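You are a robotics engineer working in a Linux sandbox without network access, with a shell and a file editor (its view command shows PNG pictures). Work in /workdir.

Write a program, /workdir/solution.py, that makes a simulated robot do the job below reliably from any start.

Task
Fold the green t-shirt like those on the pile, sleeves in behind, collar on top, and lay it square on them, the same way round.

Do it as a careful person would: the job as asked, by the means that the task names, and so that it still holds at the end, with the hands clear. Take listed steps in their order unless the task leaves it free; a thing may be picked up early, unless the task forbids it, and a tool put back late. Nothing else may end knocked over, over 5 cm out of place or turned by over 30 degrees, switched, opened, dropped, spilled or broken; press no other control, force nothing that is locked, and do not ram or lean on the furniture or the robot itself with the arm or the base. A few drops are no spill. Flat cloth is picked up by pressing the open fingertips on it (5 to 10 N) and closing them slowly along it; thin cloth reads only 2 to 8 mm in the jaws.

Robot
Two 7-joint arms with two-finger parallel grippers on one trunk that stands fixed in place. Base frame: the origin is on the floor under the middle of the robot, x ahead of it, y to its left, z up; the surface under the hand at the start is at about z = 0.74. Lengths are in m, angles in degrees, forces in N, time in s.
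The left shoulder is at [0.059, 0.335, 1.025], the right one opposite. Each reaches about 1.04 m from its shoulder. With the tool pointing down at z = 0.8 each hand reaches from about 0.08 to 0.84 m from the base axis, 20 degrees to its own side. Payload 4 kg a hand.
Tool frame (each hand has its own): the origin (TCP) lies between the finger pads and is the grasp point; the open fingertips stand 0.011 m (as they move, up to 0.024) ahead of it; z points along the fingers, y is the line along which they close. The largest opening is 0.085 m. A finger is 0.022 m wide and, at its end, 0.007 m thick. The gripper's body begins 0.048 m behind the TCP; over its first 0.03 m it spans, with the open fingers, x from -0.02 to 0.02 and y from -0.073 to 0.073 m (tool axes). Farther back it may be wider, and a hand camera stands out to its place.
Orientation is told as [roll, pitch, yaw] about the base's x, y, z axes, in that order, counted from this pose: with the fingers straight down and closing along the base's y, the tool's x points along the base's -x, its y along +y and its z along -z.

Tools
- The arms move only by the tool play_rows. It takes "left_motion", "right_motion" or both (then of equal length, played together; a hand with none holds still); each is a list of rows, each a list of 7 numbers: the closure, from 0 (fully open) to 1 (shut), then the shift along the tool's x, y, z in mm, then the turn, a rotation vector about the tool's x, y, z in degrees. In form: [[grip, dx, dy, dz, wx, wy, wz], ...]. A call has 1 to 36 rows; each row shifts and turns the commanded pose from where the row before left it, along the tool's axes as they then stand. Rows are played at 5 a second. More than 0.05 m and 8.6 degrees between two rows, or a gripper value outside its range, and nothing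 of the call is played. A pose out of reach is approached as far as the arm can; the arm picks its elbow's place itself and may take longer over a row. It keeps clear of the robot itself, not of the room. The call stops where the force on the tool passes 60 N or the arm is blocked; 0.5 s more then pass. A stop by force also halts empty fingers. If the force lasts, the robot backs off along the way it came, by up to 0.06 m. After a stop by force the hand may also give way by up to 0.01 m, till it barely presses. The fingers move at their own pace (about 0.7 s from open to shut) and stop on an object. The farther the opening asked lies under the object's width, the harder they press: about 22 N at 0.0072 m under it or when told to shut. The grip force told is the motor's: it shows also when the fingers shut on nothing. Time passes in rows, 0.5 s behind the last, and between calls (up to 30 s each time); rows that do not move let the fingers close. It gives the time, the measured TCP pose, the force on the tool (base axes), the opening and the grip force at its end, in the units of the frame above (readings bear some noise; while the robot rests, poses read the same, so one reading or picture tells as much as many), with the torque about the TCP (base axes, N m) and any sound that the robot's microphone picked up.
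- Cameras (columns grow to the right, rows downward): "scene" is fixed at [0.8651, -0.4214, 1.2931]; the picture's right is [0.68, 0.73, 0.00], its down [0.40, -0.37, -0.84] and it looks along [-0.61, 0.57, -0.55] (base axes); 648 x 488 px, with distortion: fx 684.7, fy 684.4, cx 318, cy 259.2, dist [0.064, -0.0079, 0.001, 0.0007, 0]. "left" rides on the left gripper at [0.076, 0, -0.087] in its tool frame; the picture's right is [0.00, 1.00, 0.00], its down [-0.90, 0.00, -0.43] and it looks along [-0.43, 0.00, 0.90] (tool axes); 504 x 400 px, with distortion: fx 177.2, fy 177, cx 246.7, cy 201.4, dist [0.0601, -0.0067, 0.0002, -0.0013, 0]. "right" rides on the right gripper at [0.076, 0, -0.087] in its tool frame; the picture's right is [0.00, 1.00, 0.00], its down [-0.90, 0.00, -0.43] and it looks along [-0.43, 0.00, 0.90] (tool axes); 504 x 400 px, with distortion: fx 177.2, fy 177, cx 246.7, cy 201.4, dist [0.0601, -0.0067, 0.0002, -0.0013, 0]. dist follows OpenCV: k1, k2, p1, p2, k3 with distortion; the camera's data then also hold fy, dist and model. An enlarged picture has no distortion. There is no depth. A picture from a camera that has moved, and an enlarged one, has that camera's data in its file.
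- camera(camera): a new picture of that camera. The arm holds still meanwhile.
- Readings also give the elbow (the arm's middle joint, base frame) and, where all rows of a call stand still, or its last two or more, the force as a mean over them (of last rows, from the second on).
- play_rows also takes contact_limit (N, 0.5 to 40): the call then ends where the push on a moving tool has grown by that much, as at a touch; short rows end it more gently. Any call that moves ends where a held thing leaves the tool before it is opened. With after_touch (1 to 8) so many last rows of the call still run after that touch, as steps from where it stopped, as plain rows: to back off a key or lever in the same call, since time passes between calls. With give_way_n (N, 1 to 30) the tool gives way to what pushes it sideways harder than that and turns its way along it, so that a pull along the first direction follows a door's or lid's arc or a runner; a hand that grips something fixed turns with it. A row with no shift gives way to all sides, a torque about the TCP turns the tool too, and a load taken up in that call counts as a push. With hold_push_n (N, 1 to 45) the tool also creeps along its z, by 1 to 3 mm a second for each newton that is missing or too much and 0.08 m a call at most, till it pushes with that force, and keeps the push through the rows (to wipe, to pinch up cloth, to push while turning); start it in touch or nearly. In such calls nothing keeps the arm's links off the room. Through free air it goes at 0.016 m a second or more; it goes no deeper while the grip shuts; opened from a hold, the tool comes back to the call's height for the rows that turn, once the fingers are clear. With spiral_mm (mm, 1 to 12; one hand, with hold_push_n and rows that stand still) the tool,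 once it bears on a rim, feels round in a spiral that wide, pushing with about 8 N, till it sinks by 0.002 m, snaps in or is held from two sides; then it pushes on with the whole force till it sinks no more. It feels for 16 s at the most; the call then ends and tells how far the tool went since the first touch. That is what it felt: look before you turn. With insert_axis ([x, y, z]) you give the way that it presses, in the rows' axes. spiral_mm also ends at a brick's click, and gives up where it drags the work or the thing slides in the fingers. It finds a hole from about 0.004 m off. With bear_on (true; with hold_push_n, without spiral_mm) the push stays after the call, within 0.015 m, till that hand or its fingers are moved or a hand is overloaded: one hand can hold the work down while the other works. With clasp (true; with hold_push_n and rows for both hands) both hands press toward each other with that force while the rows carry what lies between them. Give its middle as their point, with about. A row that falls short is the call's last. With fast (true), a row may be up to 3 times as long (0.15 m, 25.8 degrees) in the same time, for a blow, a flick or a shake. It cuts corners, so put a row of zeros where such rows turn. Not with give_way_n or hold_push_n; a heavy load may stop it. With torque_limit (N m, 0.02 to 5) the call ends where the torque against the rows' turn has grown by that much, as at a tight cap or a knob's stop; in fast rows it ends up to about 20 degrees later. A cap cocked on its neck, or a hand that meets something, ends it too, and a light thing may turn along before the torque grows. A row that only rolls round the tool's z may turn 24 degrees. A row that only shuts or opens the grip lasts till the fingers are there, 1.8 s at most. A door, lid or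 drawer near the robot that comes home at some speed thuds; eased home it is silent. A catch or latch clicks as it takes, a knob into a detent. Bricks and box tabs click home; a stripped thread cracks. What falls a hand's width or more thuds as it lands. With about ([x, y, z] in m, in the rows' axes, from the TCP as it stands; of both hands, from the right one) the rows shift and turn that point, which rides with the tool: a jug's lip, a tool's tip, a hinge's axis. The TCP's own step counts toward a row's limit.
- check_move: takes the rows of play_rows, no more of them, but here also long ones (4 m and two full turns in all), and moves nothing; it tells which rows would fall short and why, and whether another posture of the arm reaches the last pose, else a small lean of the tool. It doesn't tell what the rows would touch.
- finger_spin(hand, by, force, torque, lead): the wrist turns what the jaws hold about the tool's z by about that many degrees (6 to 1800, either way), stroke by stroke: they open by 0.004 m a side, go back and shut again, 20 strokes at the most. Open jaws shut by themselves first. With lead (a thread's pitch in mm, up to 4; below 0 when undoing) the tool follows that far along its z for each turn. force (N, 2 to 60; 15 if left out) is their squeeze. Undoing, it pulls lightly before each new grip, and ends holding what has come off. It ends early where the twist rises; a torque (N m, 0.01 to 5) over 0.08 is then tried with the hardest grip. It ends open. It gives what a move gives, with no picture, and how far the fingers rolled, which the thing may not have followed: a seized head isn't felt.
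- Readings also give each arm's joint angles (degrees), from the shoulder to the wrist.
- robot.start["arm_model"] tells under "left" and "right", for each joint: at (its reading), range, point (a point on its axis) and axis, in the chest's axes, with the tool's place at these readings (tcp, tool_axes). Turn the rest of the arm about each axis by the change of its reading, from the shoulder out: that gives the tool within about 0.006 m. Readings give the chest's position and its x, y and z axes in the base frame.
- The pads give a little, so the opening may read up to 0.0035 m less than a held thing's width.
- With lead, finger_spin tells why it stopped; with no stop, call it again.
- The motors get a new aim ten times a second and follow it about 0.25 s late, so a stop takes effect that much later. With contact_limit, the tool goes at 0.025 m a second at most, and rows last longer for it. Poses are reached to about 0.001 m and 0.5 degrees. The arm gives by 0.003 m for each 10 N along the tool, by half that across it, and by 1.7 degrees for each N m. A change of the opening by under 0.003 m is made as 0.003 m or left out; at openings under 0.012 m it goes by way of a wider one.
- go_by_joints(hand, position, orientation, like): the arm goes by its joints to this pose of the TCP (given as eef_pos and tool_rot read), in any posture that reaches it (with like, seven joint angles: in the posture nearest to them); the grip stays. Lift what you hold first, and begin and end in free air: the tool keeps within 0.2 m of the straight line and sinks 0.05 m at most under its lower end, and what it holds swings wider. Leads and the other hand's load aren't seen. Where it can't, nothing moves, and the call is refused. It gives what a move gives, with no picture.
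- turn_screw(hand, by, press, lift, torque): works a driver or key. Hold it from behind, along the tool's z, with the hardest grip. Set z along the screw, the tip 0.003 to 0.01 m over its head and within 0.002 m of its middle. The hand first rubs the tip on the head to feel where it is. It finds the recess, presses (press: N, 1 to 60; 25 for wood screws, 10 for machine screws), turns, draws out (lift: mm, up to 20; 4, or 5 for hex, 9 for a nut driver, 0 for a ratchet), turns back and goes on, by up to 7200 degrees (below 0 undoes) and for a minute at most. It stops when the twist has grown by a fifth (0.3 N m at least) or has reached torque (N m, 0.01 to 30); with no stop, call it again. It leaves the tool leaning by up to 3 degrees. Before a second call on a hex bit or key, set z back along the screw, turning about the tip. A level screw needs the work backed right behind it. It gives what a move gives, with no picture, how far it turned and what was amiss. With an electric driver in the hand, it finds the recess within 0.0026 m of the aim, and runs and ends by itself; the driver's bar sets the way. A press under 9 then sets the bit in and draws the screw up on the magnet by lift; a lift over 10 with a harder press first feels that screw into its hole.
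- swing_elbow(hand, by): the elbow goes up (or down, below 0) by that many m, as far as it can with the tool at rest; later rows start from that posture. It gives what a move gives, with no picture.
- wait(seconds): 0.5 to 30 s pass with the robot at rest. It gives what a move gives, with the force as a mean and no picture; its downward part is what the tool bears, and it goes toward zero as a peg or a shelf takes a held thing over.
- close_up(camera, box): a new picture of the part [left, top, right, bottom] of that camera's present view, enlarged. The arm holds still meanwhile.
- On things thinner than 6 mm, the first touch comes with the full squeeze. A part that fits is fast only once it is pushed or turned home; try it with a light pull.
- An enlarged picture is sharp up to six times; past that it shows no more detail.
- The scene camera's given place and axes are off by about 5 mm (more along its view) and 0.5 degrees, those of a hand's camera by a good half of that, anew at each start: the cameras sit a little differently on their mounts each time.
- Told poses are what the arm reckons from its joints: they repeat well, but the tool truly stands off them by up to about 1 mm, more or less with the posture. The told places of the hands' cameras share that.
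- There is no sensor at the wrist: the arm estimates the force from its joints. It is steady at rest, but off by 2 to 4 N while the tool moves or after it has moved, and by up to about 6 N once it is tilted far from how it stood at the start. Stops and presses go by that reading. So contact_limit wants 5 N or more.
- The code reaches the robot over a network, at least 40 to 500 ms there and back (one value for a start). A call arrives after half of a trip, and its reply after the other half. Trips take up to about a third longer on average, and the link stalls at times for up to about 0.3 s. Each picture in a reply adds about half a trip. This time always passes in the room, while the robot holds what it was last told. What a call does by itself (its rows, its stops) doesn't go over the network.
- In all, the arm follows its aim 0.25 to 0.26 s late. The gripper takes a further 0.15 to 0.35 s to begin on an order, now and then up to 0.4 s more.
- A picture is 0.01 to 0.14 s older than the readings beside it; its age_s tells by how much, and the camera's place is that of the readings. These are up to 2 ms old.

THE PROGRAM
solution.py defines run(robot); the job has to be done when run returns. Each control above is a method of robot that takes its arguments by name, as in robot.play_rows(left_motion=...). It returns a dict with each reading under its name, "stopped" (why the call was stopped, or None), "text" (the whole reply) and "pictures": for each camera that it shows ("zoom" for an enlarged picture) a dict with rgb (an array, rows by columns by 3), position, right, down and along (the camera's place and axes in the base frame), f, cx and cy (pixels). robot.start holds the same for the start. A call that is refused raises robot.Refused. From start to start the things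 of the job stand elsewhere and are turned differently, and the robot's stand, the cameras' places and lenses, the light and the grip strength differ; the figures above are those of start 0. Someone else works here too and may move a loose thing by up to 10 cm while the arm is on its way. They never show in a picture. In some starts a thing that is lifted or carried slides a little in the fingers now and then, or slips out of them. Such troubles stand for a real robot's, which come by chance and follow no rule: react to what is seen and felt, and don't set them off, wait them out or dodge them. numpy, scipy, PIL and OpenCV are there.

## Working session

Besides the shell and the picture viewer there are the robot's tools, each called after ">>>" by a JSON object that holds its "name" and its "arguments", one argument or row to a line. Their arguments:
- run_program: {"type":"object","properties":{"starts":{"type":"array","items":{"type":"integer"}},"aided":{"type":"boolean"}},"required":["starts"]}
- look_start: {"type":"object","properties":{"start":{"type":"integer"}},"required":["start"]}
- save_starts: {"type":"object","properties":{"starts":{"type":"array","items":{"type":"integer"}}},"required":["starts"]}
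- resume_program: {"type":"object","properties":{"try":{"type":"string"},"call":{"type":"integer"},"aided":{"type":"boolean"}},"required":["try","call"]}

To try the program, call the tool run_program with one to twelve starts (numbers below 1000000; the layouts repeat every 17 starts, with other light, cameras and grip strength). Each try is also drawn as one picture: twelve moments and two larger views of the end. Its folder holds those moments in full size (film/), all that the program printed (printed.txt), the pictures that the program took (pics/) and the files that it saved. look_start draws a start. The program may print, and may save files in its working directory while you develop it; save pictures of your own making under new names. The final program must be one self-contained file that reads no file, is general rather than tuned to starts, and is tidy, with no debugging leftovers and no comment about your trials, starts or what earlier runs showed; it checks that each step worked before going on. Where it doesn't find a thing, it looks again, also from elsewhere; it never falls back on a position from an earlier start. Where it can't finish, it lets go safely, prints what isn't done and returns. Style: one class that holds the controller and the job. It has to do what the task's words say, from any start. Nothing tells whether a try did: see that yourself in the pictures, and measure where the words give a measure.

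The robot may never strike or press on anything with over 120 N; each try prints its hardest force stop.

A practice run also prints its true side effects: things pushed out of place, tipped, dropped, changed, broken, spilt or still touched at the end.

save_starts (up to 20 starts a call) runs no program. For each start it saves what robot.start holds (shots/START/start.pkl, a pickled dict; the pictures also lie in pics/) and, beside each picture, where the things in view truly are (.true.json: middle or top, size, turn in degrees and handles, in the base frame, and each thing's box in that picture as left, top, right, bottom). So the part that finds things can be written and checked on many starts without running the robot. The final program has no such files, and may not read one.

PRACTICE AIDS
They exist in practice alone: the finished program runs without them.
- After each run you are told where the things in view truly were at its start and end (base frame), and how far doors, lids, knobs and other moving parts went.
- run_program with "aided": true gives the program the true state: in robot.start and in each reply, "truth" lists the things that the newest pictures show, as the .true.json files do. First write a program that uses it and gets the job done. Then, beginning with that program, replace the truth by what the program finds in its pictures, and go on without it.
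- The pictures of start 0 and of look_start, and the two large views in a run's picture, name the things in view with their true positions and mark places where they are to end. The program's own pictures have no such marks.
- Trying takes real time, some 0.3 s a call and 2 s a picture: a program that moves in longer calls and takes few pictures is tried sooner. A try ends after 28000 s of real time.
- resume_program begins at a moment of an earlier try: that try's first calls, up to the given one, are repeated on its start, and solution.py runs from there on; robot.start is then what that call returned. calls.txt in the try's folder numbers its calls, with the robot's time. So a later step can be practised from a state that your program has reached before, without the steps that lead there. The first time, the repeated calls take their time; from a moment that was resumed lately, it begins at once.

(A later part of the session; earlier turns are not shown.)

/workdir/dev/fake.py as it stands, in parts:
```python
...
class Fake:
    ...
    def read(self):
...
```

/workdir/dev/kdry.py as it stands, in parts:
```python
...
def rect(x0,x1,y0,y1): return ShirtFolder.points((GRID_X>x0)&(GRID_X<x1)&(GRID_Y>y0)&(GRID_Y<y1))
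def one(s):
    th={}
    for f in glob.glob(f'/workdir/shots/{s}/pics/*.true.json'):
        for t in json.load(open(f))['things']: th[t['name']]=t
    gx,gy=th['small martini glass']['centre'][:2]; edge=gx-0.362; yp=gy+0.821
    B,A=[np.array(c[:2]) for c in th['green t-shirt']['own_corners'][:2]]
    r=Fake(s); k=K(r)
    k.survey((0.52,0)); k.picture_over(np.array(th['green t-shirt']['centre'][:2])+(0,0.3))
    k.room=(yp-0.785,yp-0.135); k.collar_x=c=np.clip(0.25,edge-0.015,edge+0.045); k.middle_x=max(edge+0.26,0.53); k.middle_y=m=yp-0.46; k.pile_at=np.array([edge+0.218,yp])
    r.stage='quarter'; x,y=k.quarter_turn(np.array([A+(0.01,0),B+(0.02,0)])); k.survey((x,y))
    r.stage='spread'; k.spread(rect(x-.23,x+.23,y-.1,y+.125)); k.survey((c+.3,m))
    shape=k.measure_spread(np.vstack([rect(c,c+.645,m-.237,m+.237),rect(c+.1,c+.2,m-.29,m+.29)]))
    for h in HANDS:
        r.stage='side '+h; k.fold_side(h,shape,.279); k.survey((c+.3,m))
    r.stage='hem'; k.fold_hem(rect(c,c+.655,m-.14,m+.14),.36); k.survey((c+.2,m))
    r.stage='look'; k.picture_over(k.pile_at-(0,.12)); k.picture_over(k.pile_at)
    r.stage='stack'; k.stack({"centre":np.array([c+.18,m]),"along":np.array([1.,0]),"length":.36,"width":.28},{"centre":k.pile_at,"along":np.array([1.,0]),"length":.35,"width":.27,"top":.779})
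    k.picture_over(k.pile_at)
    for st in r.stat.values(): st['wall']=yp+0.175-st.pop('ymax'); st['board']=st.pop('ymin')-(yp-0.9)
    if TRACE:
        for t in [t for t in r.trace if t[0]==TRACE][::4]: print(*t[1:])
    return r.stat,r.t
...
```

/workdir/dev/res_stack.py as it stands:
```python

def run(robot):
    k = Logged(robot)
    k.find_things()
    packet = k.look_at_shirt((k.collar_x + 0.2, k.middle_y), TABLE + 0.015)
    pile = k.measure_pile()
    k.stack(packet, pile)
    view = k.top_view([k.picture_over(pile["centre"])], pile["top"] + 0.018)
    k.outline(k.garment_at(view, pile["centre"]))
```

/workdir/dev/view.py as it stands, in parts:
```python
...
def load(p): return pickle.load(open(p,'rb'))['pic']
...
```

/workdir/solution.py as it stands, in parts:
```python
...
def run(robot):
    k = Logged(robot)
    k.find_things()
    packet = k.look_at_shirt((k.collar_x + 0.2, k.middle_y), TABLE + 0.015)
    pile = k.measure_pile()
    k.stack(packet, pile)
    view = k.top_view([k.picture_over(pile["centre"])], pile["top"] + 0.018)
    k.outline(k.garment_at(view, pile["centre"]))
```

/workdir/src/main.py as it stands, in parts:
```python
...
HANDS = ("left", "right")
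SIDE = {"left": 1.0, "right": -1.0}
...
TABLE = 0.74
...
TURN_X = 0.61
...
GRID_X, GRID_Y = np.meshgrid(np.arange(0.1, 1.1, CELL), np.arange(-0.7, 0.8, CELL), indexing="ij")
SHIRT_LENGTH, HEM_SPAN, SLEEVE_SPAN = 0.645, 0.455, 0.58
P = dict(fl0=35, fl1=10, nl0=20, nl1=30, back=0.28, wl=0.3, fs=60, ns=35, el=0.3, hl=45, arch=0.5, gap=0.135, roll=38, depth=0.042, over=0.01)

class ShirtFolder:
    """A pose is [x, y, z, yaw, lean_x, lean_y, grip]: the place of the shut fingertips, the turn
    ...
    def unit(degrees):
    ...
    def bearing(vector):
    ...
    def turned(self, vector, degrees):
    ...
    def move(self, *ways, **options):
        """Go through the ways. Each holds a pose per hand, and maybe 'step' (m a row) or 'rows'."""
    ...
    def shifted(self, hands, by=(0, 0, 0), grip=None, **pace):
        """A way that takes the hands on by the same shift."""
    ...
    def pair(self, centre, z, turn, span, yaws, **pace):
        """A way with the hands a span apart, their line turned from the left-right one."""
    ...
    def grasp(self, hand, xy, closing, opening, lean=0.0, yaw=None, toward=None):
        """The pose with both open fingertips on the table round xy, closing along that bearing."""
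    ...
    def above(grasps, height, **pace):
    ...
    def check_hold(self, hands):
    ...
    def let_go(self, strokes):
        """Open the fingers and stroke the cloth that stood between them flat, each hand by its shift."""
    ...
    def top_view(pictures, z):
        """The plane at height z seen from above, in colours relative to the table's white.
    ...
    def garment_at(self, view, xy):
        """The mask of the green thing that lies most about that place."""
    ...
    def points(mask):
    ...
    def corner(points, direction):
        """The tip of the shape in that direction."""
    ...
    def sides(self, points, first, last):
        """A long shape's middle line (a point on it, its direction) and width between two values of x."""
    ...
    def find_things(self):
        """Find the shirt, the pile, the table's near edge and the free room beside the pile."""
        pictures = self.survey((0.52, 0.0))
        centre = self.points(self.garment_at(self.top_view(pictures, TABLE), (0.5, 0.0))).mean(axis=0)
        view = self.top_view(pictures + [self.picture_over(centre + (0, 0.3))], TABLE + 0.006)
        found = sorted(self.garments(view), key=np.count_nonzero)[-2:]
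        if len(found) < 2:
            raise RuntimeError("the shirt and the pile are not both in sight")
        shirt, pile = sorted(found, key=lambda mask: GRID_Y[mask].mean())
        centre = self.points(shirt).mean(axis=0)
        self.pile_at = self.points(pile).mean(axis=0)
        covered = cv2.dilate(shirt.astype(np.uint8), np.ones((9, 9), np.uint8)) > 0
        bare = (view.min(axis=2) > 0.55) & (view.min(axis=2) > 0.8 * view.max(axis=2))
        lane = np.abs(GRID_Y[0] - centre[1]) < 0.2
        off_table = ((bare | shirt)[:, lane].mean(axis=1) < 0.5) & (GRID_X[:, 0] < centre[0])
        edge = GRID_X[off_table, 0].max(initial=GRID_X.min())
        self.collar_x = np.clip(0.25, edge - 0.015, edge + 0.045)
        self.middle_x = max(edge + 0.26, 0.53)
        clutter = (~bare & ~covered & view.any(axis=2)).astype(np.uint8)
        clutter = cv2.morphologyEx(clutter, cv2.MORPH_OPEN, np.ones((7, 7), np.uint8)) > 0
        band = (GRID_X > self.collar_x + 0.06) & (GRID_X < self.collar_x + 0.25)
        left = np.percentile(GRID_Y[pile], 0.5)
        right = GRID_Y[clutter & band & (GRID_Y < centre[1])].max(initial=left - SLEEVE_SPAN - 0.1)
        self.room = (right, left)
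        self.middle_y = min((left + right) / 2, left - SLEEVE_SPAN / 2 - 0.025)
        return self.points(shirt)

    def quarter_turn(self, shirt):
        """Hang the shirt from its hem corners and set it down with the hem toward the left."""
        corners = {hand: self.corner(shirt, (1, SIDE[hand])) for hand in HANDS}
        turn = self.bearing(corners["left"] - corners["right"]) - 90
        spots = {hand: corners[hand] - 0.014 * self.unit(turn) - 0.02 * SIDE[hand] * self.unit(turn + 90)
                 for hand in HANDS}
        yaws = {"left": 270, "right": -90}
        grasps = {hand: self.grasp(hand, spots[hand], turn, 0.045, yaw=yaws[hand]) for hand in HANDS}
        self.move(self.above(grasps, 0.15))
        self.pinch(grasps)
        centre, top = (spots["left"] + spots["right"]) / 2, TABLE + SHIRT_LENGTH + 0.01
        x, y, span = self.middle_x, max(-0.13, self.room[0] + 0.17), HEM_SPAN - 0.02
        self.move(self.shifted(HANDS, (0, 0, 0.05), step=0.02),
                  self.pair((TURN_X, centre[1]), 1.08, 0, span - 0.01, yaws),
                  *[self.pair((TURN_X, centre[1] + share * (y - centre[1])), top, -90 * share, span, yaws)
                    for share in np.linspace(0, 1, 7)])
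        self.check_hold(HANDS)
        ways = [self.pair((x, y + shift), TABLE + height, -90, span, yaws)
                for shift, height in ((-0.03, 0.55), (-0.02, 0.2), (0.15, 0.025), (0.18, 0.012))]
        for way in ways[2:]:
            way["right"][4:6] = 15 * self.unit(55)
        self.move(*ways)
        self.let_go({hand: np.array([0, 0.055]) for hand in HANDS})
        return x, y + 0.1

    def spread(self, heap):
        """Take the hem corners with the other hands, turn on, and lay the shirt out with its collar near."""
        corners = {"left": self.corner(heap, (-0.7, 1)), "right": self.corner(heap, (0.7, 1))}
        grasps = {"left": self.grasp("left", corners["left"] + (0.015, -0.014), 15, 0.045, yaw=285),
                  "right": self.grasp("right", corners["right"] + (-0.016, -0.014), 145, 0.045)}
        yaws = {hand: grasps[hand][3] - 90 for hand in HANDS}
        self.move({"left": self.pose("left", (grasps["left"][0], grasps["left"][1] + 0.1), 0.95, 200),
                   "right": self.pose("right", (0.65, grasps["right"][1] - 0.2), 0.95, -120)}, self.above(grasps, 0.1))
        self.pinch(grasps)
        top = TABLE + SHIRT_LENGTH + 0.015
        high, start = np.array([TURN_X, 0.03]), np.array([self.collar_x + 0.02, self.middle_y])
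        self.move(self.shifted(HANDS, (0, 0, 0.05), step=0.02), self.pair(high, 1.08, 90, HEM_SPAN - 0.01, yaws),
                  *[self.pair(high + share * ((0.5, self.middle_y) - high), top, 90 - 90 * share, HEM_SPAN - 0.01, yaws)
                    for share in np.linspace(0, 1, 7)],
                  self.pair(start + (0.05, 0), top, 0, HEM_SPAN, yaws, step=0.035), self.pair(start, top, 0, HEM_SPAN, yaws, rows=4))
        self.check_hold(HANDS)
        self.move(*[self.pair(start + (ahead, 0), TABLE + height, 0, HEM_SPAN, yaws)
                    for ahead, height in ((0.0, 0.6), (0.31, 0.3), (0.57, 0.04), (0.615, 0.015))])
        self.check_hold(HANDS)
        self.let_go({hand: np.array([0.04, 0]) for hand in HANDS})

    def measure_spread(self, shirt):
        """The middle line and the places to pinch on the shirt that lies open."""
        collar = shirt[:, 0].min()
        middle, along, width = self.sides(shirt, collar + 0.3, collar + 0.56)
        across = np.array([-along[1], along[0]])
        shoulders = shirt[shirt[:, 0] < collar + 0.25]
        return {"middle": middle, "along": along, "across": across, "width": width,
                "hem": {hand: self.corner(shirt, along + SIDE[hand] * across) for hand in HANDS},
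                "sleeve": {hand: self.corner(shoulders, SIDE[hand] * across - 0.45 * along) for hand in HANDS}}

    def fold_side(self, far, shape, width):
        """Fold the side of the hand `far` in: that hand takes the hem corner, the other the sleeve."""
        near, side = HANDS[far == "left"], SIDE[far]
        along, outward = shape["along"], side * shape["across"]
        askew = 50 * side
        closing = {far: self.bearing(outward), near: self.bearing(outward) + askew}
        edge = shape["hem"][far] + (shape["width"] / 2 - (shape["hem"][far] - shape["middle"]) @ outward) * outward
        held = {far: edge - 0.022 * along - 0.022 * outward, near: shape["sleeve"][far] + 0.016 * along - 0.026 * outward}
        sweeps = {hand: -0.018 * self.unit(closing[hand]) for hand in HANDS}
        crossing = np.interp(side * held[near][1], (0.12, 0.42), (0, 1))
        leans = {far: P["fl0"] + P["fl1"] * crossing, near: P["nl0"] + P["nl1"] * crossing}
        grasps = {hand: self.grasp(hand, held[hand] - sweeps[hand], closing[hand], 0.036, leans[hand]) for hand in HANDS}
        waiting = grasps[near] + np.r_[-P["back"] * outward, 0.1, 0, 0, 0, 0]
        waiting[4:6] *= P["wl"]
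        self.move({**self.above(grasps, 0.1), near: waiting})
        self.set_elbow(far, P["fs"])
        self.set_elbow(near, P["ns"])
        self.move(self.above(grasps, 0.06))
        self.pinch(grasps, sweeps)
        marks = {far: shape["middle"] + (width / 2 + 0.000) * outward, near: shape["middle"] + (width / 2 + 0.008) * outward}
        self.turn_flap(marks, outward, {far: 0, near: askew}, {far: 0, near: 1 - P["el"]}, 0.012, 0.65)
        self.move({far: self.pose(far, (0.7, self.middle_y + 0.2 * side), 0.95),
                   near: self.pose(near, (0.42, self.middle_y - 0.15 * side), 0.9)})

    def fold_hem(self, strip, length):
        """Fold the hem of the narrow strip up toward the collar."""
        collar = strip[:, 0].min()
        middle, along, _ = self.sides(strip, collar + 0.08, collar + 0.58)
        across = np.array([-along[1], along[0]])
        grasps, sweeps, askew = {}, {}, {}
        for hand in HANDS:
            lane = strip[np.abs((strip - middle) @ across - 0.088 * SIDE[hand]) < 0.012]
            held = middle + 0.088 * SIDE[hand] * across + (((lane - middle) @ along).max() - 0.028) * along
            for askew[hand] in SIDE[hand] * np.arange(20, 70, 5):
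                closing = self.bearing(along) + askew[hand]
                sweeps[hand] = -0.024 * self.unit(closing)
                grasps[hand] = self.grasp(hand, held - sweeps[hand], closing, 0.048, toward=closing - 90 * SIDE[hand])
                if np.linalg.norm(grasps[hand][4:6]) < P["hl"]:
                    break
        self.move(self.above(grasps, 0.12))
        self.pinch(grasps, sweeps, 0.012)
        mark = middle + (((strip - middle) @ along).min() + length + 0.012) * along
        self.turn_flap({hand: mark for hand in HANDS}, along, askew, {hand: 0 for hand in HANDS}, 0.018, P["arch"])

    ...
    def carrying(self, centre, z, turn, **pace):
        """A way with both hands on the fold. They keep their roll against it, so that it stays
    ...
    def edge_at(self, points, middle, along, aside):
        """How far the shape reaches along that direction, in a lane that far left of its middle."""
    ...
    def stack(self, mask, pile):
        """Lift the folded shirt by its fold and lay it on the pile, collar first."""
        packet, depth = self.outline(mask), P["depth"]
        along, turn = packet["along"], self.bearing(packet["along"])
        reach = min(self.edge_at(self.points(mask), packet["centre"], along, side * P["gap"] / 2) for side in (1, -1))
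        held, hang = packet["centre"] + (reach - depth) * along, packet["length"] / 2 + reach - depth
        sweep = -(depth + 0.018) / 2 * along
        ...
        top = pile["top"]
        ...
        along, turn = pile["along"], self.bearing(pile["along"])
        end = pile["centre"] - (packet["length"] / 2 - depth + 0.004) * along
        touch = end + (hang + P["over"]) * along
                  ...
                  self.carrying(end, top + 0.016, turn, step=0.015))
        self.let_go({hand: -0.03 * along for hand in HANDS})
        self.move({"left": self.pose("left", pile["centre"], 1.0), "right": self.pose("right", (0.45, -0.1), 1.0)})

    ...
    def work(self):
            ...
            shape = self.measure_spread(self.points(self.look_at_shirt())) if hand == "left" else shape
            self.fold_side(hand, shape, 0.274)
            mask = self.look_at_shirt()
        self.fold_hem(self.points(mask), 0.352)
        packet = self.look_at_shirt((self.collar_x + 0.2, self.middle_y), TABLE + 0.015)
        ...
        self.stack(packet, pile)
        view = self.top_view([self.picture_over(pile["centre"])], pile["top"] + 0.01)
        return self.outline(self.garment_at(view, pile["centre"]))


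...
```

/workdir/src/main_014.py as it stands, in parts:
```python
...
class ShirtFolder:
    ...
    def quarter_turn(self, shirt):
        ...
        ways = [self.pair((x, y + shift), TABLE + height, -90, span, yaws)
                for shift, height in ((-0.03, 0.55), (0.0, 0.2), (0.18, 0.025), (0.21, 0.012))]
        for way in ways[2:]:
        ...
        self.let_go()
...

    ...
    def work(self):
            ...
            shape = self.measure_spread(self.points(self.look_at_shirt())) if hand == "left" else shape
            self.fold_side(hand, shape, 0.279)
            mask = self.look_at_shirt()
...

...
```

```bash
cd /workdir; ls runs/016_start2/ runs/016_start2/pics | tr '\n' ' '; python3 dev/zoom2.py 2 400 016_start2:v5:0.15:0.65:0.12:0.54:0.779 016_start2:v6:0.15:0.65:0.12:0.54:0.797; python3 dev/mont.py 4 400 pics/o.png $(ls runs/016_start2/pics/*scene.png | tail -3); python3 - <<'E'
import cv2,numpy as np
a=cv2.imread('/workdir/pics/o.png'); import glob
f=sorted(glob.glob('/workdir/runs/016_start2/pics/*scene.png'))[-3]; b=cv2.imread(f); b=cv2.resize(b,(int(b.shape[1]*a.shape[0]/b.shape[0]),a.shape[0]))
cv2.imwrite('/workdir/pics/o.png',np.hstack([a,b]))
E
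sed -n '/view 5/,$p' runs/016_start2/log.txt | cut -c1-200 | grep -v "^picture_over"
```

```text
runs/016_start2/: calls.txt film film.png log.txt pics printed.txt solution.py v1_left.pkl v1_right.pkl v2_left.pkl v3_left.pkl v3_right.pkl v4_left.pkl v5_left.pkl v6_left.pkl  runs/016_start2/pics: 085_right.json 085_right.png 088_left.json 088_left.png 089_right.json 089_right.png 092_left.json 092_left.png 094_left.json 094_left.png 095_right.json 095_right.png 097_left.json 097_left.png 099_left.json 099_left.png 105_scene.json 105_scene.png 107_scene.json 107_scene.png 109_scene.json 109_scene.png 113_left.json 113_left.png   view 5 own [[0.425, -0.079, 0.764], [0.401, -0.169, 0.78], [0.375, -0.102, 0.781], [0.369, -0.139, 0.749]] neck [0.282, -0.111, 0.742] mid [0.477, -0.117, 0.754] top 0.812
  == outline {'centre': [0.405, 0.341], 'along': [1.0, 0.014], 'length': 0.351, 'width': 0.27}
  == measure_pile {'centre': [0.405, 0.341], 'along': [1.0, 0.014], 'length': 0.351, 'width': 0.27, 'top': 0.776}
  == outline {'centre': [0.468, -0.115], 'along': [0.999, -0.036], 'length': 0.361, 'width': 0.26}
stack t=222.3 real=1136  
     L [0.634 0.027 0.892] [88  0  0] F [-1.3, 1.0, -0.2] w0.0600 [25 54 -7 46  6 81 62]
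     R [ 0.627 -0.268  0.893] [-92   1  38] F [0.5, 0.1, 0.8] w0.0600 [-21  48 -13  73 -30  70 113]
pinch t=224.1 real=1142  
     L [ 0.632 -0.053  0.756] [88  0  0] F [0.3, -0.6, 1.4] w0.0600 [32 68 -6 39  6 73 56]
     R [ 0.629 -0.188  0.755] [-92   2  38] F [-0.3, 1.0, 0.9] w0.0600 [-15  59 -15  81 -34  50 118]
pinch t=227.2 real=1169  
     L [ 0.603 -0.053  0.748] [88  0  0] F [-0.3, -1.2, 4.0] w0.0068 [32 64 -7 50  6 66 54]
     R [ 0.599 -0.181  0.755] [-92   1  38] F [2.6, 1.9, 10.5] w0.0076 [-16  56 -17  87 -35  46 121]
stack t=230.7 real=1200  
     L [ 0.412 -0.044  1.121] [88  1 -1] F [-1.0, -0.7, -1.6] w0.0068 [ 42  28 -10  52   5  98  43]
     R [ 0.407 -0.18   1.119] [-92   1  37] F [1.5, -0.9, -0.8] w0.0072 [-26   6 -18  96 -36  84 101]
stack t=236.7 real=1251  
     L [0.585 0.411 1.116] [91  4  0] F [-1.1, -1.1, -0.4] w0.0068 [ -7  28   4  53  -3  95 100]
     R [0.589 0.276 1.117] [-85  10  39] F [2.2, 0.2, 2.1] w0.0068 [ 35  49 -20  29  -6  69  52]
stack t=241.9 real=1305  
     L [0.266 0.407 0.794] [91 -7 -3] F [3.5, -0.3, 5.7] w0.0072 [-17  21   5 138  -3  29 113]
     R [0.268 0.272 0.798] [-89   0  38] F [5.4, -1.1, 8.3] w0.0080 [ 44  47 -28 106 -15  -4  49]
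let_go t=244.6 real=1334  
     L [0.224 0.406 0.87 ] [91 -6 -2] F [-0.5, -0.8, -0.4] w0.0304 [-20   3   5 138   0  46 114]
     R [0.225 0.27  0.867] [-89  -2  37] F [2.0, 0.1, 0.1] w0.0300 [ 50  36 -24 106 -19   6  44]
stack t=247.6 real=1336  
     L [0.406 0.341 1.001] [91  0  0] F [-0.9, -0.6, -0.7] w0.0304 [ -7   7  -6 103   1  70  91]
     R [ 0.449 -0.1    1.   ] [-89   0   0] F [0.6, 0.6, -0.6] w0.0300 [27 21 -4 85  2 74 59]
     L [0.361 0.341 1.146] [180   0   0] F [-1.3, -1.0, -0.4] w0.0000 [-5 -2 -3 85  0 96  2]
     R [ 0.45 -0.1   1.  ] [-89   0   0] F [0.7, 0.4, -0.8] w0.0300 [28 21 -4 85  2 74 59]
  view 6 own [[0.495, 0.419, 0.781], [0.508, 0.243, 0.781], [0.531, 0.298, 0.785], [0.521, 0.317, 0.793]] neck [0.549, 0.316, 0.781] mid [0.404, 0.336, 0.793] top 0.828
  == outline {'centre': [0.401, 0.345], 'along': [1.0, 0.027], 'length': 0.352, 'width': 0.28}
```

View /workdir/pics/o.png

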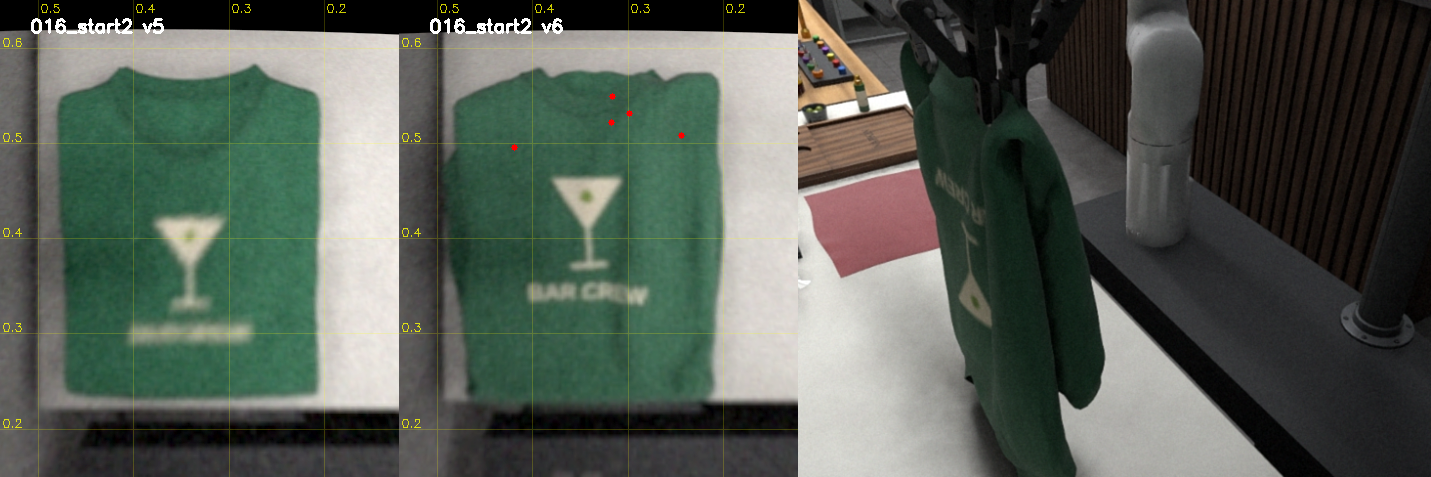

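```bash
cd /workdir; python3 - <<'E'
s=open('src/main.py').read()
a=s.index("        end = pile[\"centre\"] - (packet[\"length\"] / 2 - depth + 0.004) * along"); b=s.index("        self.let_go({hand: -0.03 * along")
s=s[:a]+'''        end = pile["centre"] - (packet["length"] / 2 - depth + P["end"]) * along
        beyond = end + (hang + P["over"]) * along
        self.move(self.carrying((beyond[0] - 0.15, beyond[1] - 0.22), high, turn, step=0.03),
                  self.carrying(beyond - 0.02 * along, high, turn, step=0.025), self.carrying(beyond, high, turn, rows=3))
        self.check_hold(HANDS)
        self.move(*[self.carrying(end + (share * hang + 0.015) * along, top + share * hang + 0.018, turn, step=0.025)
                    for share in np.linspace(0.95, 0.1, 6)], self.carrying(end, top + 0.02, turn, step=0.015))
'''+s[b:]
s=s.replace("over=0.01)","over=0.05, end=0.006)")
open('src/main.py','w').write(s)
s=open('dev/kdry.py').read()
s=s.replace('''k.stack({"centre":np.array([c+.18,m]),"along":np.array([1.,0]),"length":.36,"width":.28},''','''k.stack((GRID_X>c)&(GRID_X<c+.355)&(abs(GRID_Y-m)<.137),''')
open('dev/kdry.py','w').write(s)
E
python3 dev/kdry.py 7 12 2 16 | tail -2; cat src/main.py dev/log.py dev/res_stack.py > solution.py
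```

```text
stack      err 0.000(16) clear 0.188(16) cam 0.071(16) q4 138(2) q6lo -5(2) q6hi 100(12) q7 137(16) q3 94(12) wall 0.090(2) low 0.126(12)
time [189, 191, 186, 192]
```

>>> {"name": "resume_program", "arguments": {
  "try": "015_start2",
  "call": 62,
  "aided": true
}}

```text
start 2: the program ran to its end; ended at 254 s after 26 calls; force stops 0; side effects: none; picture: runs/017_start2/film.png
truly, at the start (base frame, m): green t-shirt middle [0.42, -0.125, 0.753], its own corners (two of the hem, then the upper outer ends) [[0.603, -0.36, 0.742], [0.624, 0.061, 0.741], [0.308, 0.136, 0.751], [0.298, -0.352, 0.777]], the middle of its top edge [0.284, -0.107, 0.742], 45% lying open; small martini glass middle [0.567, -0.495, 0.796], turned 90.0 degrees; carafe stopper middle [0.56, -0.568, 0.758], turned 90.0 degrees; atomiser cap middle [0.56, -0.622, 0.764], turned 90.0 degrees; small holder middle [0.56, -0.596, 0.746], turned -90.0 degrees; napkin middle [0.378, -0.595, 0.74], its own corners [[0.245, -0.459, 0.741], [0.241, -0.719, 0.742], [0.504, -0.726, 0.741], [0.508, -0.466, 0.741]], 100% lying open; folded green t-shirt middle [0.409, 0.329, 0.769], turned -88.0 degrees; folded green t-shirt middle [0.425, 0.336, 0.749], turned -90.0 degrees; copper cup middle [0.567, -0.696, 0.761], turned 90.0 degrees
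truly, at the end (base frame, m): green t-shirt middle [0.406, 0.34, 0.792], its own corners (two of the hem, then the upper outer ends) [[0.493, 0.419, 0.781], [0.488, 0.263, 0.792], [0.513, 0.322, 0.783], [0.519, 0.322, 0.804]], the middle of its top edge [0.607, 0.346, 0.746], 30% lying open; folded green t-shirt middle [0.409, 0.338, 0.769], turned -90.0 degrees
```

```bash
cd /workdir; python3 dev/zoom2.py 2 450 017_start2:v5:0.15:0.65:0.12:0.54:0.779 017_start2:v6:0.15:0.65:0.12:0.54:0.797; sed -n '/view 5/,$p' runs/017_start2/log.txt | cut -c1-200 | grep -A2 "^stack\|==\|view 6" | tail -16
```

```text
stack t=231.4 real=105  
     L [ 0.416 -0.045  1.121] [88  1 -2] F [-1.2, -0.2, -0.7] w0.0068 [ 41  29 -10  51   4  99  43]
     R [ 0.408 -0.18   1.12 ] [-92   1  38] F [0.9, -0.8, -0.3] w0.0068 [-26   6 -18  96 -36  84 101]
stack t=237.9 real=155  
     L [0.621 0.412 1.127] [91  8  0] F [0.1, -1.0, -1.5] w0.0065 [-8 31  2 46 -2 96 99]
     R [0.625 0.277 1.124] [-81  18  39] F [3.2, -0.5, 0.8] w0.0068 [ 36  48 -16  32  -4  61  56]
stack t=244.6 real=216  
     L [0.262 0.405 0.796] [91 -8 -3] F [2.4, -0.6, 3.3] w0.0068 [-19  20   2 138  -2  30 112]
     R [0.267 0.274 0.798] [-89   0  38] F [5.3, 0.5, 5.8] w0.0068 [ 44  47 -28 106 -16  -4  50]
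--
stack t=250.3 real=245  
     L [0.406 0.341 1.001] [90  0  0] F [-0.6, -0.9, -0.7] w0.0296 [ -9   7  -8 103   1  70  91]
     R [ 0.451 -0.1    1.   ] [-89   0   0] F [0.6, -0.3, 0.7] w0.0300 [29 21 -2 85  0 74 60]
--
  view 6 own [[0.493, 0.419, 0.781], [0.488, 0.263, 0.792], [0.513, 0.322, 0.783], [0.519, 0.322, 0.804]] neck [0.607, 0.346, 0.746] mid [0.406, 0.34, 0.792] top 0.826
  == outline {'centre': [0.417, 0.345], 'along': [1.0, 0.025], 'length': 0.387, 'width': 0.268}
```

View /workdir/pics/o.png

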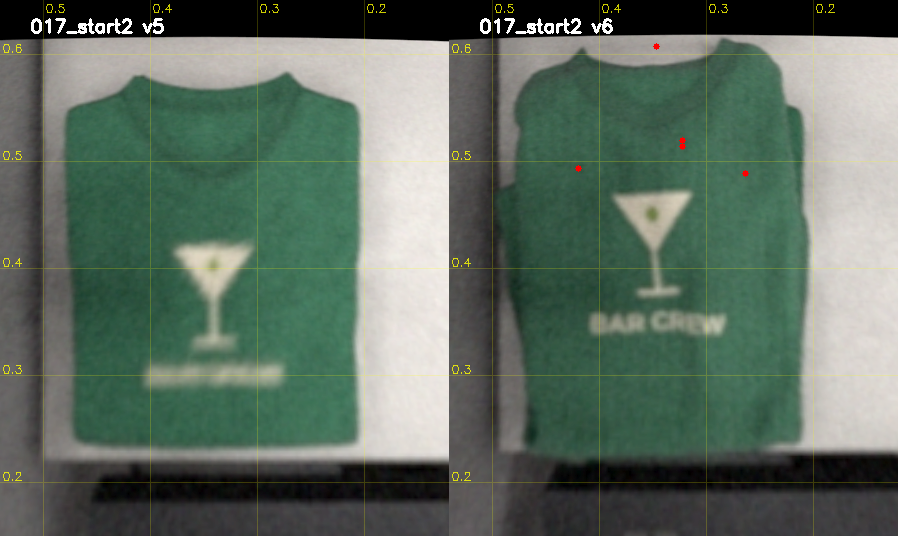

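```bash
cd /workdir; python3 - <<'E'
s=open('src/main.py').read()
def rep(a,b,n=1):
    global s
    assert s.count(a)==n,(a,s.count(a))
    s=s.replace(a,b)
rep("self.collar_x = np.clip(0.25, edge - 0.015, edge + 0.045)","self.collar_x = max(edge, 0.25)")
rep("self.middle_y = min((left + right) / 2, left - SLEEVE_SPAN / 2 - 0.025)","self.middle_y = min((left + right) / 2 - 0.015, left - SLEEVE_SPAN / 2 - 0.045)")
rep("x, y, span = self.middle_x, max(-0.13, self.room[0] + 0.17), HEM_SPAN - 0.02","x, y, span = self.middle_x, max(-0.13, self.room[0] + 0.17), HEM_SPAN - 0.025")
rep("((-0.03, 0.55), (-0.02, 0.2), (0.15, 0.025), (0.18, 0.012))","((-0.03, 0.55), (0.0, 0.2), (0.18, 0.025), (0.21, 0.012))")
rep("self.let_go({hand: np.array([0, 0.055]) for hand in HANDS})","self.let_go({hand: np.zeros(2) for hand in HANDS})")
rep("self.let_go({hand: np.array([0.04, 0]) for hand in HANDS})","self.let_go({hand: np.zeros(2) for hand in HANDS})")
a=s.index("        top = TABLE + SHIRT_LENGTH + 0.015\n"); b=s.index("        self.check_hold(HANDS)\n        self.let_go({hand: np.zeros(2) for hand in HANDS})\n\n    def measure_spread")
s=s[:a]+'''        top, span = TABLE + SHIRT_LENGTH, np.linalg.norm(self.aim["left"][:2] - self.aim["right"][:2]) - 0.008
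        high, start = np.array([TURN_X, 0.03]), np.array([self.collar_x - 0.005, self.middle_y])
        self.move(self.shifted(HANDS, (0, 0, 0.05), step=0.02), self.pair(high, 1.08, 90, span - 0.01, yaws),
                  *[self.pair(high + share * ((0.5, self.middle_y) - high), top, 90 - 90 * share, span - 0.01, yaws)
                    for share in np.linspace(0, 1, 7)],
                  self.pair(start + (0.05, 0), top, 0, span, yaws, step=0.035), self.pair(start, top, 0, span, yaws, rows=4))
        self.check_hold(HANDS)
        self.move(*[self.pair(start + (ahead, 0), TABLE + height, 0, span, yaws)
                    for ahead, height in ((0.0, 0.58), (0.3, 0.29), (0.55, 0.04), (0.595, 0.015))])
'''+s[b:]
a=s.index("    def measure_spread("); b=s.index("    def fold_side(")
s=s[:a]+'''    def measure_spread(self, shirt):
        """The middle line and the places to pinch on the shirt that lies open."""
        collar = shirt[:, 0].min()
        middle, along, width = self.sides(shirt, collar + 0.32, collar + 0.54)
        across = self.turned(along, 90)
        shape = {"middle": middle, "along": along, "across": across, "hem": {}, "sleeve": {}}
        for hand, limit in zip(HANDS, (self.room[1] - 0.055, self.room[0] + 0.042)):
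            side = SIDE[hand]
            hem = self.edge_at(shirt, middle, along, side * (width / 2 - 0.025))
            shape["hem"][hand] = middle + (hem - 0.022) * along + side * (width / 2 - 0.022) * across
            tip = self.corner(shirt[shirt[:, 0] < collar + 0.25], side * across - 0.45 * along)
            aside = (tip - middle) @ across - side * max(0.026, side * (tip[1] - limit))
            shape["sleeve"][hand] = middle + (0.026 - self.edge_at(shirt, middle, -along, -aside)) * along + aside * across
        return shape

'''+s[b:]
a=s.index('        edge = shape["hem"][far] + (shape["width"]'); b=s.index("        sweeps = {hand: -0.018")
s=s[:a]+'''        held = {far: shape["hem"][far], near: shape["sleeve"][far]}
'''+s[b:]
rep('''marks = {far: shape["middle"] + (width / 2 + 0.000) * outward, near: shape["middle"] + (width / 2 + 0.008) * outward}''',
    '''marks = {far: shape["middle"] + (width / 2 - 0.006) * outward, near: shape["middle"] + (width / 2 + 0.014) * outward}''')
rep("self.fold_side(hand, shape, 0.274)","self.fold_side(hand, shape, 0.279)")
rep("self.fold_hem(self.points(mask), 0.352)","self.fold_hem(self.points(mask), 0.33)")
a=s.index("        collar = strip[:, 0].min()\n        middle, along, _"); b=s.index("        self.move(self.above(grasps, 0.12))")
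s=s[:a]+'''        middle, along, _ = self.sides(strip, strip[:, 0].min() + 0.08, strip[:, 0].max() - 0.06)
        inside = min(self.edge_at(strip, middle, along, aside) for aside in np.linspace(-0.08, 0.08, 9)) - 0.026
        grasps, sweeps, askew = {}, {}, {}
        for hand in HANDS:
            held = middle + inside * along + 0.08 * SIDE[hand] * self.turned(along, 90)
            depth = self.edge_at(strip, middle, along, 0.1 * SIDE[hand]) - inside
            for askew[hand] in SIDE[hand] * np.arange(15, 60, 5):
                closing = self.bearing(along) + askew[hand]
                opening = min((depth + 0.012) / self.unit(askew[hand])[0], 0.075)
                sweeps[hand] = -opening / 2 * self.unit(closing)
                grasps[hand] = self.grasp(hand, held - sweeps[hand], closing, opening, toward=closing - 90 * SIDE[hand])
                if np.linalg.norm(grasps[hand][4:6]) < P["hl"]:
                    break
'''+s[b:]
rep("length + 0.012) * along","length + 0.004) * along")
rep('''packet["centre"] + (reach - depth) * along, packet["length"] / 2 + reach - depth''','''packet["centre"] + (reach - depth) * along, packet["length"] / 2 + reach - 0.008''')
rep('''end = pile["centre"] - (packet["length"] / 2 - depth + P["end"]) * along''','''end = pile["centre"] - ((hang + 0.037) / 2 - 0.037 + P["end"]) * along''')
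rep("over=0.05, end=0.006","over=0.04, end=0.002")
rep('''pile["top"] + 0.01)''','''pile["top"] + 0.018)''')
open('src/main.py','w').write(s)
s=open('dev/kdry.py').read()
s=s.replace("np.clip(0.25,edge-0.015,edge+0.045)","max(edge,0.25)").replace("yp-0.46","yp-0.475").replace("rect(c,c+.645,m-.237,m+.237)","rect(c,c+.605,m-.237,m+.237)").replace("rect(c,c+.655,m-.14,m+.14),.36","rect(c,c+.615,m-.14,m+.14),.33").replace("c+.355","c+.33")
open('dev/kdry.py','w').write(s)
E
python3 dev/kdry.py 7 12 2 16 0 9 6 10 3; cat src/main.py dev/log.py > solution.py; python3 - <<'E'
import sys; sys.path[:0]=['/workdir/src','/workdir/dev']
from main import *; import view
k=ShirtFolder.__new__(ShirtFolder)
for r,room in (('014_start7',(-0.46,0.19)),('014_start16',(-0.255,0.40)),('015_start12',(-0.26,0.392)),('014_start12',(-0.26,0.392))):
    v=k.top_view([view.load(f'runs/{r}/v4_{h}.pkl') for h in HANDS],TABLE+0.006); k.room=room; v[GRID_Y>room[1]-0.004]=0
    s=k.measure_spread(k.points(k.garment_at(v,(0.6,sum(room)/2))))
    print(r,{a:(np.round(b,3).tolist() if not isinstance(b,dict) else {h:np.round(x,3).tolist() for h,x in b.items()}) for a,b in s.items()})
E
```

```text
start      err 0.000(16) clear 0.330(16) cam 0.243(7) q4 89(2) q6lo 73(6) q6hi 103(9) q7 156(12) q3 74(7) wall 0.166(7) low 0.348(9)
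quarter    err 0.000(12) clear 0.186(10) cam 0.199(0) q4 121(2) q6lo 11(2) q6hi 107(3) q7 112(7) q3 72(3) wall 0.166(9) low 0.092(7)
spread     err 0.000(9) clear 0.180(0) cam 0.237(7) q4 128(10) q6lo 19(16) q6hi 111(2) q7 149(6) q3 54(10) wall 0.095(2) low 0.117(6)
side left  err 0.000(3) clear 0.213(16) cam 0.225(16) q4 129(2) q6lo 9(10) q6hi 117(16) q7 145(16) q3 98(16) wall 0.166(2) low 0.106(16)
side right err 0.000(2) clear 0.168(2) cam 0.225(6) q4 120(16) q6lo 2(2) q6hi 117(6) q7 149(2) q3 98(6) wall 0.166(2) low 0.124(10)
hem        err 0.000(7) clear 0.296(7) cam 0.160(6) q4 130(16) q6lo 18(10) q6hi 100(3) q7 139(9) q3 51(7) wall 0.137(9) low 0.151(7)
look       err 0.000(7) clear 0.413(3) cam 0.262(6) q4 83(6) q6lo 96(2) q6hi 100(12) q7 86(2) q3 35(6) wall 0.165(9) low 0.517(7)
stack      err 0.000(9) clear 0.186(10) cam 0.071(6) q4 138(6) q6lo -5(2) q6hi 100(0) q7 137(16) q3 93(12) wall 0.089(2) low 0.126(9)
time [185, 188, 184, 187, 183, 182, 182, 187, 180]
014_start7 {'middle': [0.76, -0.136], 'along': [1.0, -0.019], 'across': [0.019, 1.0], 'hem': {'left': [0.924, 0.073], 'right': [0.904, -0.351]}, 'sleeve': {'left': [0.462, 0.135], 'right': [0.458, -0.399]}}
014_start16 {'middle': [0.714, 0.074], 'along': [0.999, -0.044], 'across': [0.044, 0.999], 'hem': {'left': [0.881, 0.28], 'right': [0.874, -0.146]}, 'sleeve': {'left': [0.398, 0.345], 'right': [0.409, -0.193]}}
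015_start12 {'middle': [0.728, 0.099], 'along': [0.999, -0.054], 'across': [0.054, 0.999], 'hem': {'left': [0.982, 0.293], 'right': [0.918, -0.12]}, 'sleeve': {'left': [0.423, 0.338], 'right': [0.429, -0.189]}}
014_start12 {'middle': [0.762, 0.078], 'along': [0.999, -0.046], 'across': [0.046, 0.999], 'hem': {'left': [0.928, 0.282], 'right': [0.91, -0.139]}, 'sleeve': {'left': [0.44, 0.337], 'right': [0.447, -0.179]}}
```

>>> {"name": "run_program", "arguments": {
  "starts": [7,12,2,16,3,5],
  "aided": true
}}

```text
start 7: the program ran to its end; ended at 227 s after 81 calls; force stops 0; side effects: none; picture: runs/018_start7/film.png
truly, at the start (base frame, m): green t-shirt middle [0.538, -0.135, 0.753], its own corners (two of the hem, then the upper outer ends) [[0.718, -0.372, 0.742], [0.747, 0.051, 0.741], [0.43, 0.129, 0.75], [0.414, -0.359, 0.778]], the middle of its top edge [0.402, -0.115, 0.742], 46% lying open; folded green t-shirt middle [0.523, 0.326, 0.769], turned -89.0 degrees; folded green t-shirt middle [0.541, 0.331, 0.749], turned -91.0 degrees; small martini glass middle [0.667, -0.495, 0.796], turned 90.0 degrees
truly, at the end (base frame, m): green t-shirt middle [0.529, 0.314, 0.792], its own corners (two of the hem, then the upper outer ends) [[0.69, 0.425, 0.779], [0.675, 0.199, 0.778], [0.675, 0.15, 0.747], [0.56, 0.373, 0.797]], the middle of its top edge [0.683, 0.325, 0.79], 29% lying open; folded green t-shirt middle [0.523, 0.326, 0.769], turned -89.0 degrees; folded green t-shirt middle [0.541, 0.331, 0.749], turned -91.0 degrees

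start 12: the program ran to its end; ended at 220 s after 82 calls; force stops 0; side effects: none; picture: runs/018_start12/film.png
truly, at the start (base frame, m): green t-shirt middle [0.556, 0.074, 0.753], its own corners (two of the hem, then the upper outer ends) [[0.743, -0.158, 0.742], [0.757, 0.263, 0.741], [0.44, 0.333, 0.751], [0.438, -0.154, 0.778]], the middle of its top edge [0.42, 0.09, 0.742], 45% lying open; folded green t-shirt middle [0.523, 0.526, 0.769], turned -89.0 degrees; folded green t-shirt middle [0.54, 0.531, 0.749], turned -91.0 degrees; small martini glass middle [0.667, -0.295, 0.796], turned 90.0 degrees; napkin middle [0.479, -0.395, 0.74], its own corners [[0.345, -0.259, 0.741], [0.341, -0.519, 0.742], [0.604, -0.526, 0.741], [0.608, -0.266, 0.741]], 100% lying open; carafe stopper middle [0.66, -0.368, 0.758], turned 90.0 degrees
truly, at the end (base frame, m): green t-shirt middle [0.518, 0.533, 0.794], its own corners (two of the hem, then the upper outer ends) [[0.616, 0.598, 0.792], [0.639, 0.457, 0.796], [0.613, 0.501, 0.797], [0.605, 0.529, 0.804]], the middle of its top edge [0.716, 0.567, 0.767], 30% lying open; small martini glass middle [0.667, -0.295, 0.796], turned 90.0 degrees; folded green t-shirt middle [0.523, 0.526, 0.769], turned -89.0 degrees; napkin middle [0.479, -0.395, 0.74], its own corners [[0.345, -0.259, 0.741], [0.341, -0.519, 0.742], [0.604, -0.526, 0.741], [0.608, -0.266, 0.741]], 100% lying open; folded green t-shirt middle [0.54, 0.531, 0.749], turned -91.0 degrees

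start 2: the program ran to its end; ended at 244 s after 80 calls; force stops 0; side effects: none; picture: runs/018_start2/film.png
truly, at the start (base frame, m): green t-shirt middle [0.42, -0.125, 0.753], its own corners (two of the hem, then the upper outer ends) [[0.603, -0.36, 0.742], [0.624, 0.061, 0.741], [0.308, 0.136, 0.751], [0.298, -0.352, 0.777]], the middle of its top edge [0.284, -0.107, 0.742], 45% lying open; small martini glass middle [0.567, -0.495, 0.796], turned 90.0 degrees; carafe stopper middle [0.56, -0.568, 0.758], turned 90.0 degrees; atomiser cap middle [0.56, -0.622, 0.764], turned 90.0 degrees; small holder middle [0.56, -0.596, 0.746], turned -90.0 degrees; napkin middle [0.378, -0.595, 0.74], its own corners [[0.245, -0.459, 0.741], [0.241, -0.719, 0.742], [0.504, -0.726, 0.741], [0.508, -0.466, 0.741]], 100% lying open; folded green t-shirt middle [0.409, 0.329, 0.769], turned -88.0 degrees; folded green t-shirt middle [0.425, 0.336, 0.749], turned -90.0 degrees; copper cup middle [0.567, -0.696, 0.761], turned 90.0 degrees
truly, at the end (base frame, m): green t-shirt middle [0.404, 0.337, 0.794], its own corners (two of the hem, then the upper outer ends) [[0.508, 0.443, 0.782], [0.54, 0.274, 0.788], [0.498, 0.31, 0.807], [0.502, 0.397, 0.798]], the middle of its top edge [0.602, 0.34, 0.773], 30% lying open

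start 16: the program ran to its end; ended at 234 s after 79 calls; force stops 0; side effects: none; picture: runs/018_start16/film.png
truly, at the start (base frame, m): green t-shirt middle [0.404, 0.101, 0.753], its own corners (two of the hem, then the upper outer ends) [[0.599, -0.124, 0.742], [0.599, 0.296, 0.741], [0.279, 0.355, 0.752], [0.294, -0.132, 0.776]], the middle of its top edge [0.267, 0.111, 0.743], 45% lying open; folded green t-shirt middle [0.415, 0.533, 0.769], turned -89.0 degrees; folded green t-shirt middle [0.432, 0.538, 0.749], turned -92.0 degrees; laundry basket middle [0.78, 0.54, 0.777], turned -90.0 degrees; small martini glass middle [0.567, -0.295, 0.796], turned 90.0 degrees
truly, at the end (base frame, m): green t-shirt middle [0.403, 0.531, 0.793], its own corners (two of the hem, then the upper outer ends) [[0.5, 0.624, 0.781], [0.536, 0.455, 0.802], [0.492, 0.504, 0.794], [0.481, 0.622, 0.805]], the middle of its top edge [0.598, 0.527, 0.781], 32% lying open; small martini glass middle [0.567, -0.295, 0.796], turned 90.0 degrees; folded green t-shirt middle [0.415, 0.533, 0.769], turned -89.0 degrees; napkin middle [0.378, -0.395, 0.74], its own corners [[0.245, -0.259, 0.741], [0.241, -0.519, 0.742], [0.504, -0.526, 0.741], [0.508, -0.266, 0.741]], 100% lying open; folded green t-shirt middle [0.432, 0.538, 0.749], turned -92.0 degrees

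start 3: the program ran to its end; ended at 220 s after 80 calls; force stops 0; side effects: none; picture: runs/018_start3/film.png
truly, at the start (base frame, m): green t-shirt middle [0.497, -0.049, 0.753], its own corners (two of the hem, then the upper outer ends) [[0.69, -0.276, 0.742], [0.697, 0.148, 0.741], [0.376, 0.208, 0.75], [0.385, -0.28, 0.777]], the middle of its top edge [0.361, -0.036, 0.742], 45% lying open; small martini glass middle [0.617, -0.395, 0.796], turned 90.0 degrees; folded green t-shirt middle [0.473, 0.426, 0.769], turned -89.0 degrees; folded green t-shirt middle [0.491, 0.431, 0.749], turned -91.0 degrees; carafe stopper middle [0.61, -0.468, 0.758], turned 90.0 degrees; small holder middle [0.61, -0.496, 0.746], turned -90.0 degrees; napkin middle [0.429, -0.495, 0.74], its own corners [[0.295, -0.359, 0.741], [0.291, -0.619, 0.742], [0.554, -0.626, 0.741], [0.558, -0.366, 0.741]], 100% lying open; atomiser cap middle [0.61, -0.522, 0.764], turned 90.0 degrees
truly, at the end (base frame, m): green t-shirt middle [0.458, 0.425, 0.794], its own corners (two of the hem, then the upper outer ends) [[0.587, 0.481, 0.785], [0.62, 0.33, 0.79], [0.538, 0.398, 0.794], [0.525, 0.429, 0.799]], the middle of its top edge [0.638, 0.434, 0.781], 29% lying open; folded green t-shirt middle [0.473, 0.426, 0.769], turned -89.0 degrees; small martini glass middle [0.617, -0.395, 0.796], turned 90.0 degrees

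start 5: the program ran to its end; ended at 217 s after 81 calls; force stops 0; side effects: none; picture: runs/018_start5/film.png
truly, at the start (base frame, m): green t-shirt middle [0.445, -0.116, 0.753], its own corners (two of the hem, then the upper outer ends) [[0.674, -0.307, 0.742], [0.608, 0.112, 0.741], [0.282, 0.116, 0.75], [0.374, -0.362, 0.778]], the middle of its top edge [0.308, -0.127, 0.742], 45% lying open; small martini glass middle [0.567, -0.445, 0.796], turned 90.0 degrees; carafe stopper middle [0.56, -0.518, 0.758], turned 90.0 degrees; folded green t-shirt middle [0.423, 0.376, 0.769], turned -89.0 degrees; small holder middle [0.56, -0.546, 0.746], turned -90.0 degrees; atomiser cap middle [0.56, -0.572, 0.764], turned 90.0 degrees; napkin middle [0.379, -0.545, 0.74], its own corners [[0.245, -0.409, 0.741], [0.241, -0.669, 0.742], [0.504, -0.676, 0.741], [0.508, -0.416, 0.741]], 100% lying open; folded green t-shirt middle [0.441, 0.381, 0.749], turned -91.0 degrees
truly, at the end (base frame, m): green t-shirt middle [0.413, 0.375, 0.795], its own corners (two of the hem, then the upper outer ends) [[0.527, 0.465, 0.781], [0.536, 0.279, 0.785], [0.477, 0.313, 0.785], [0.493, 0.419, 0.802]], the middle of its top edge [0.617, 0.379, 0.779], 29% lying open; folded green t-shirt middle [0.423, 0.376, 0.769], turned -89.0 degrees; folded green t-shirt middle [0.441, 0.381, 0.749], turned -91.0 degrees
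```

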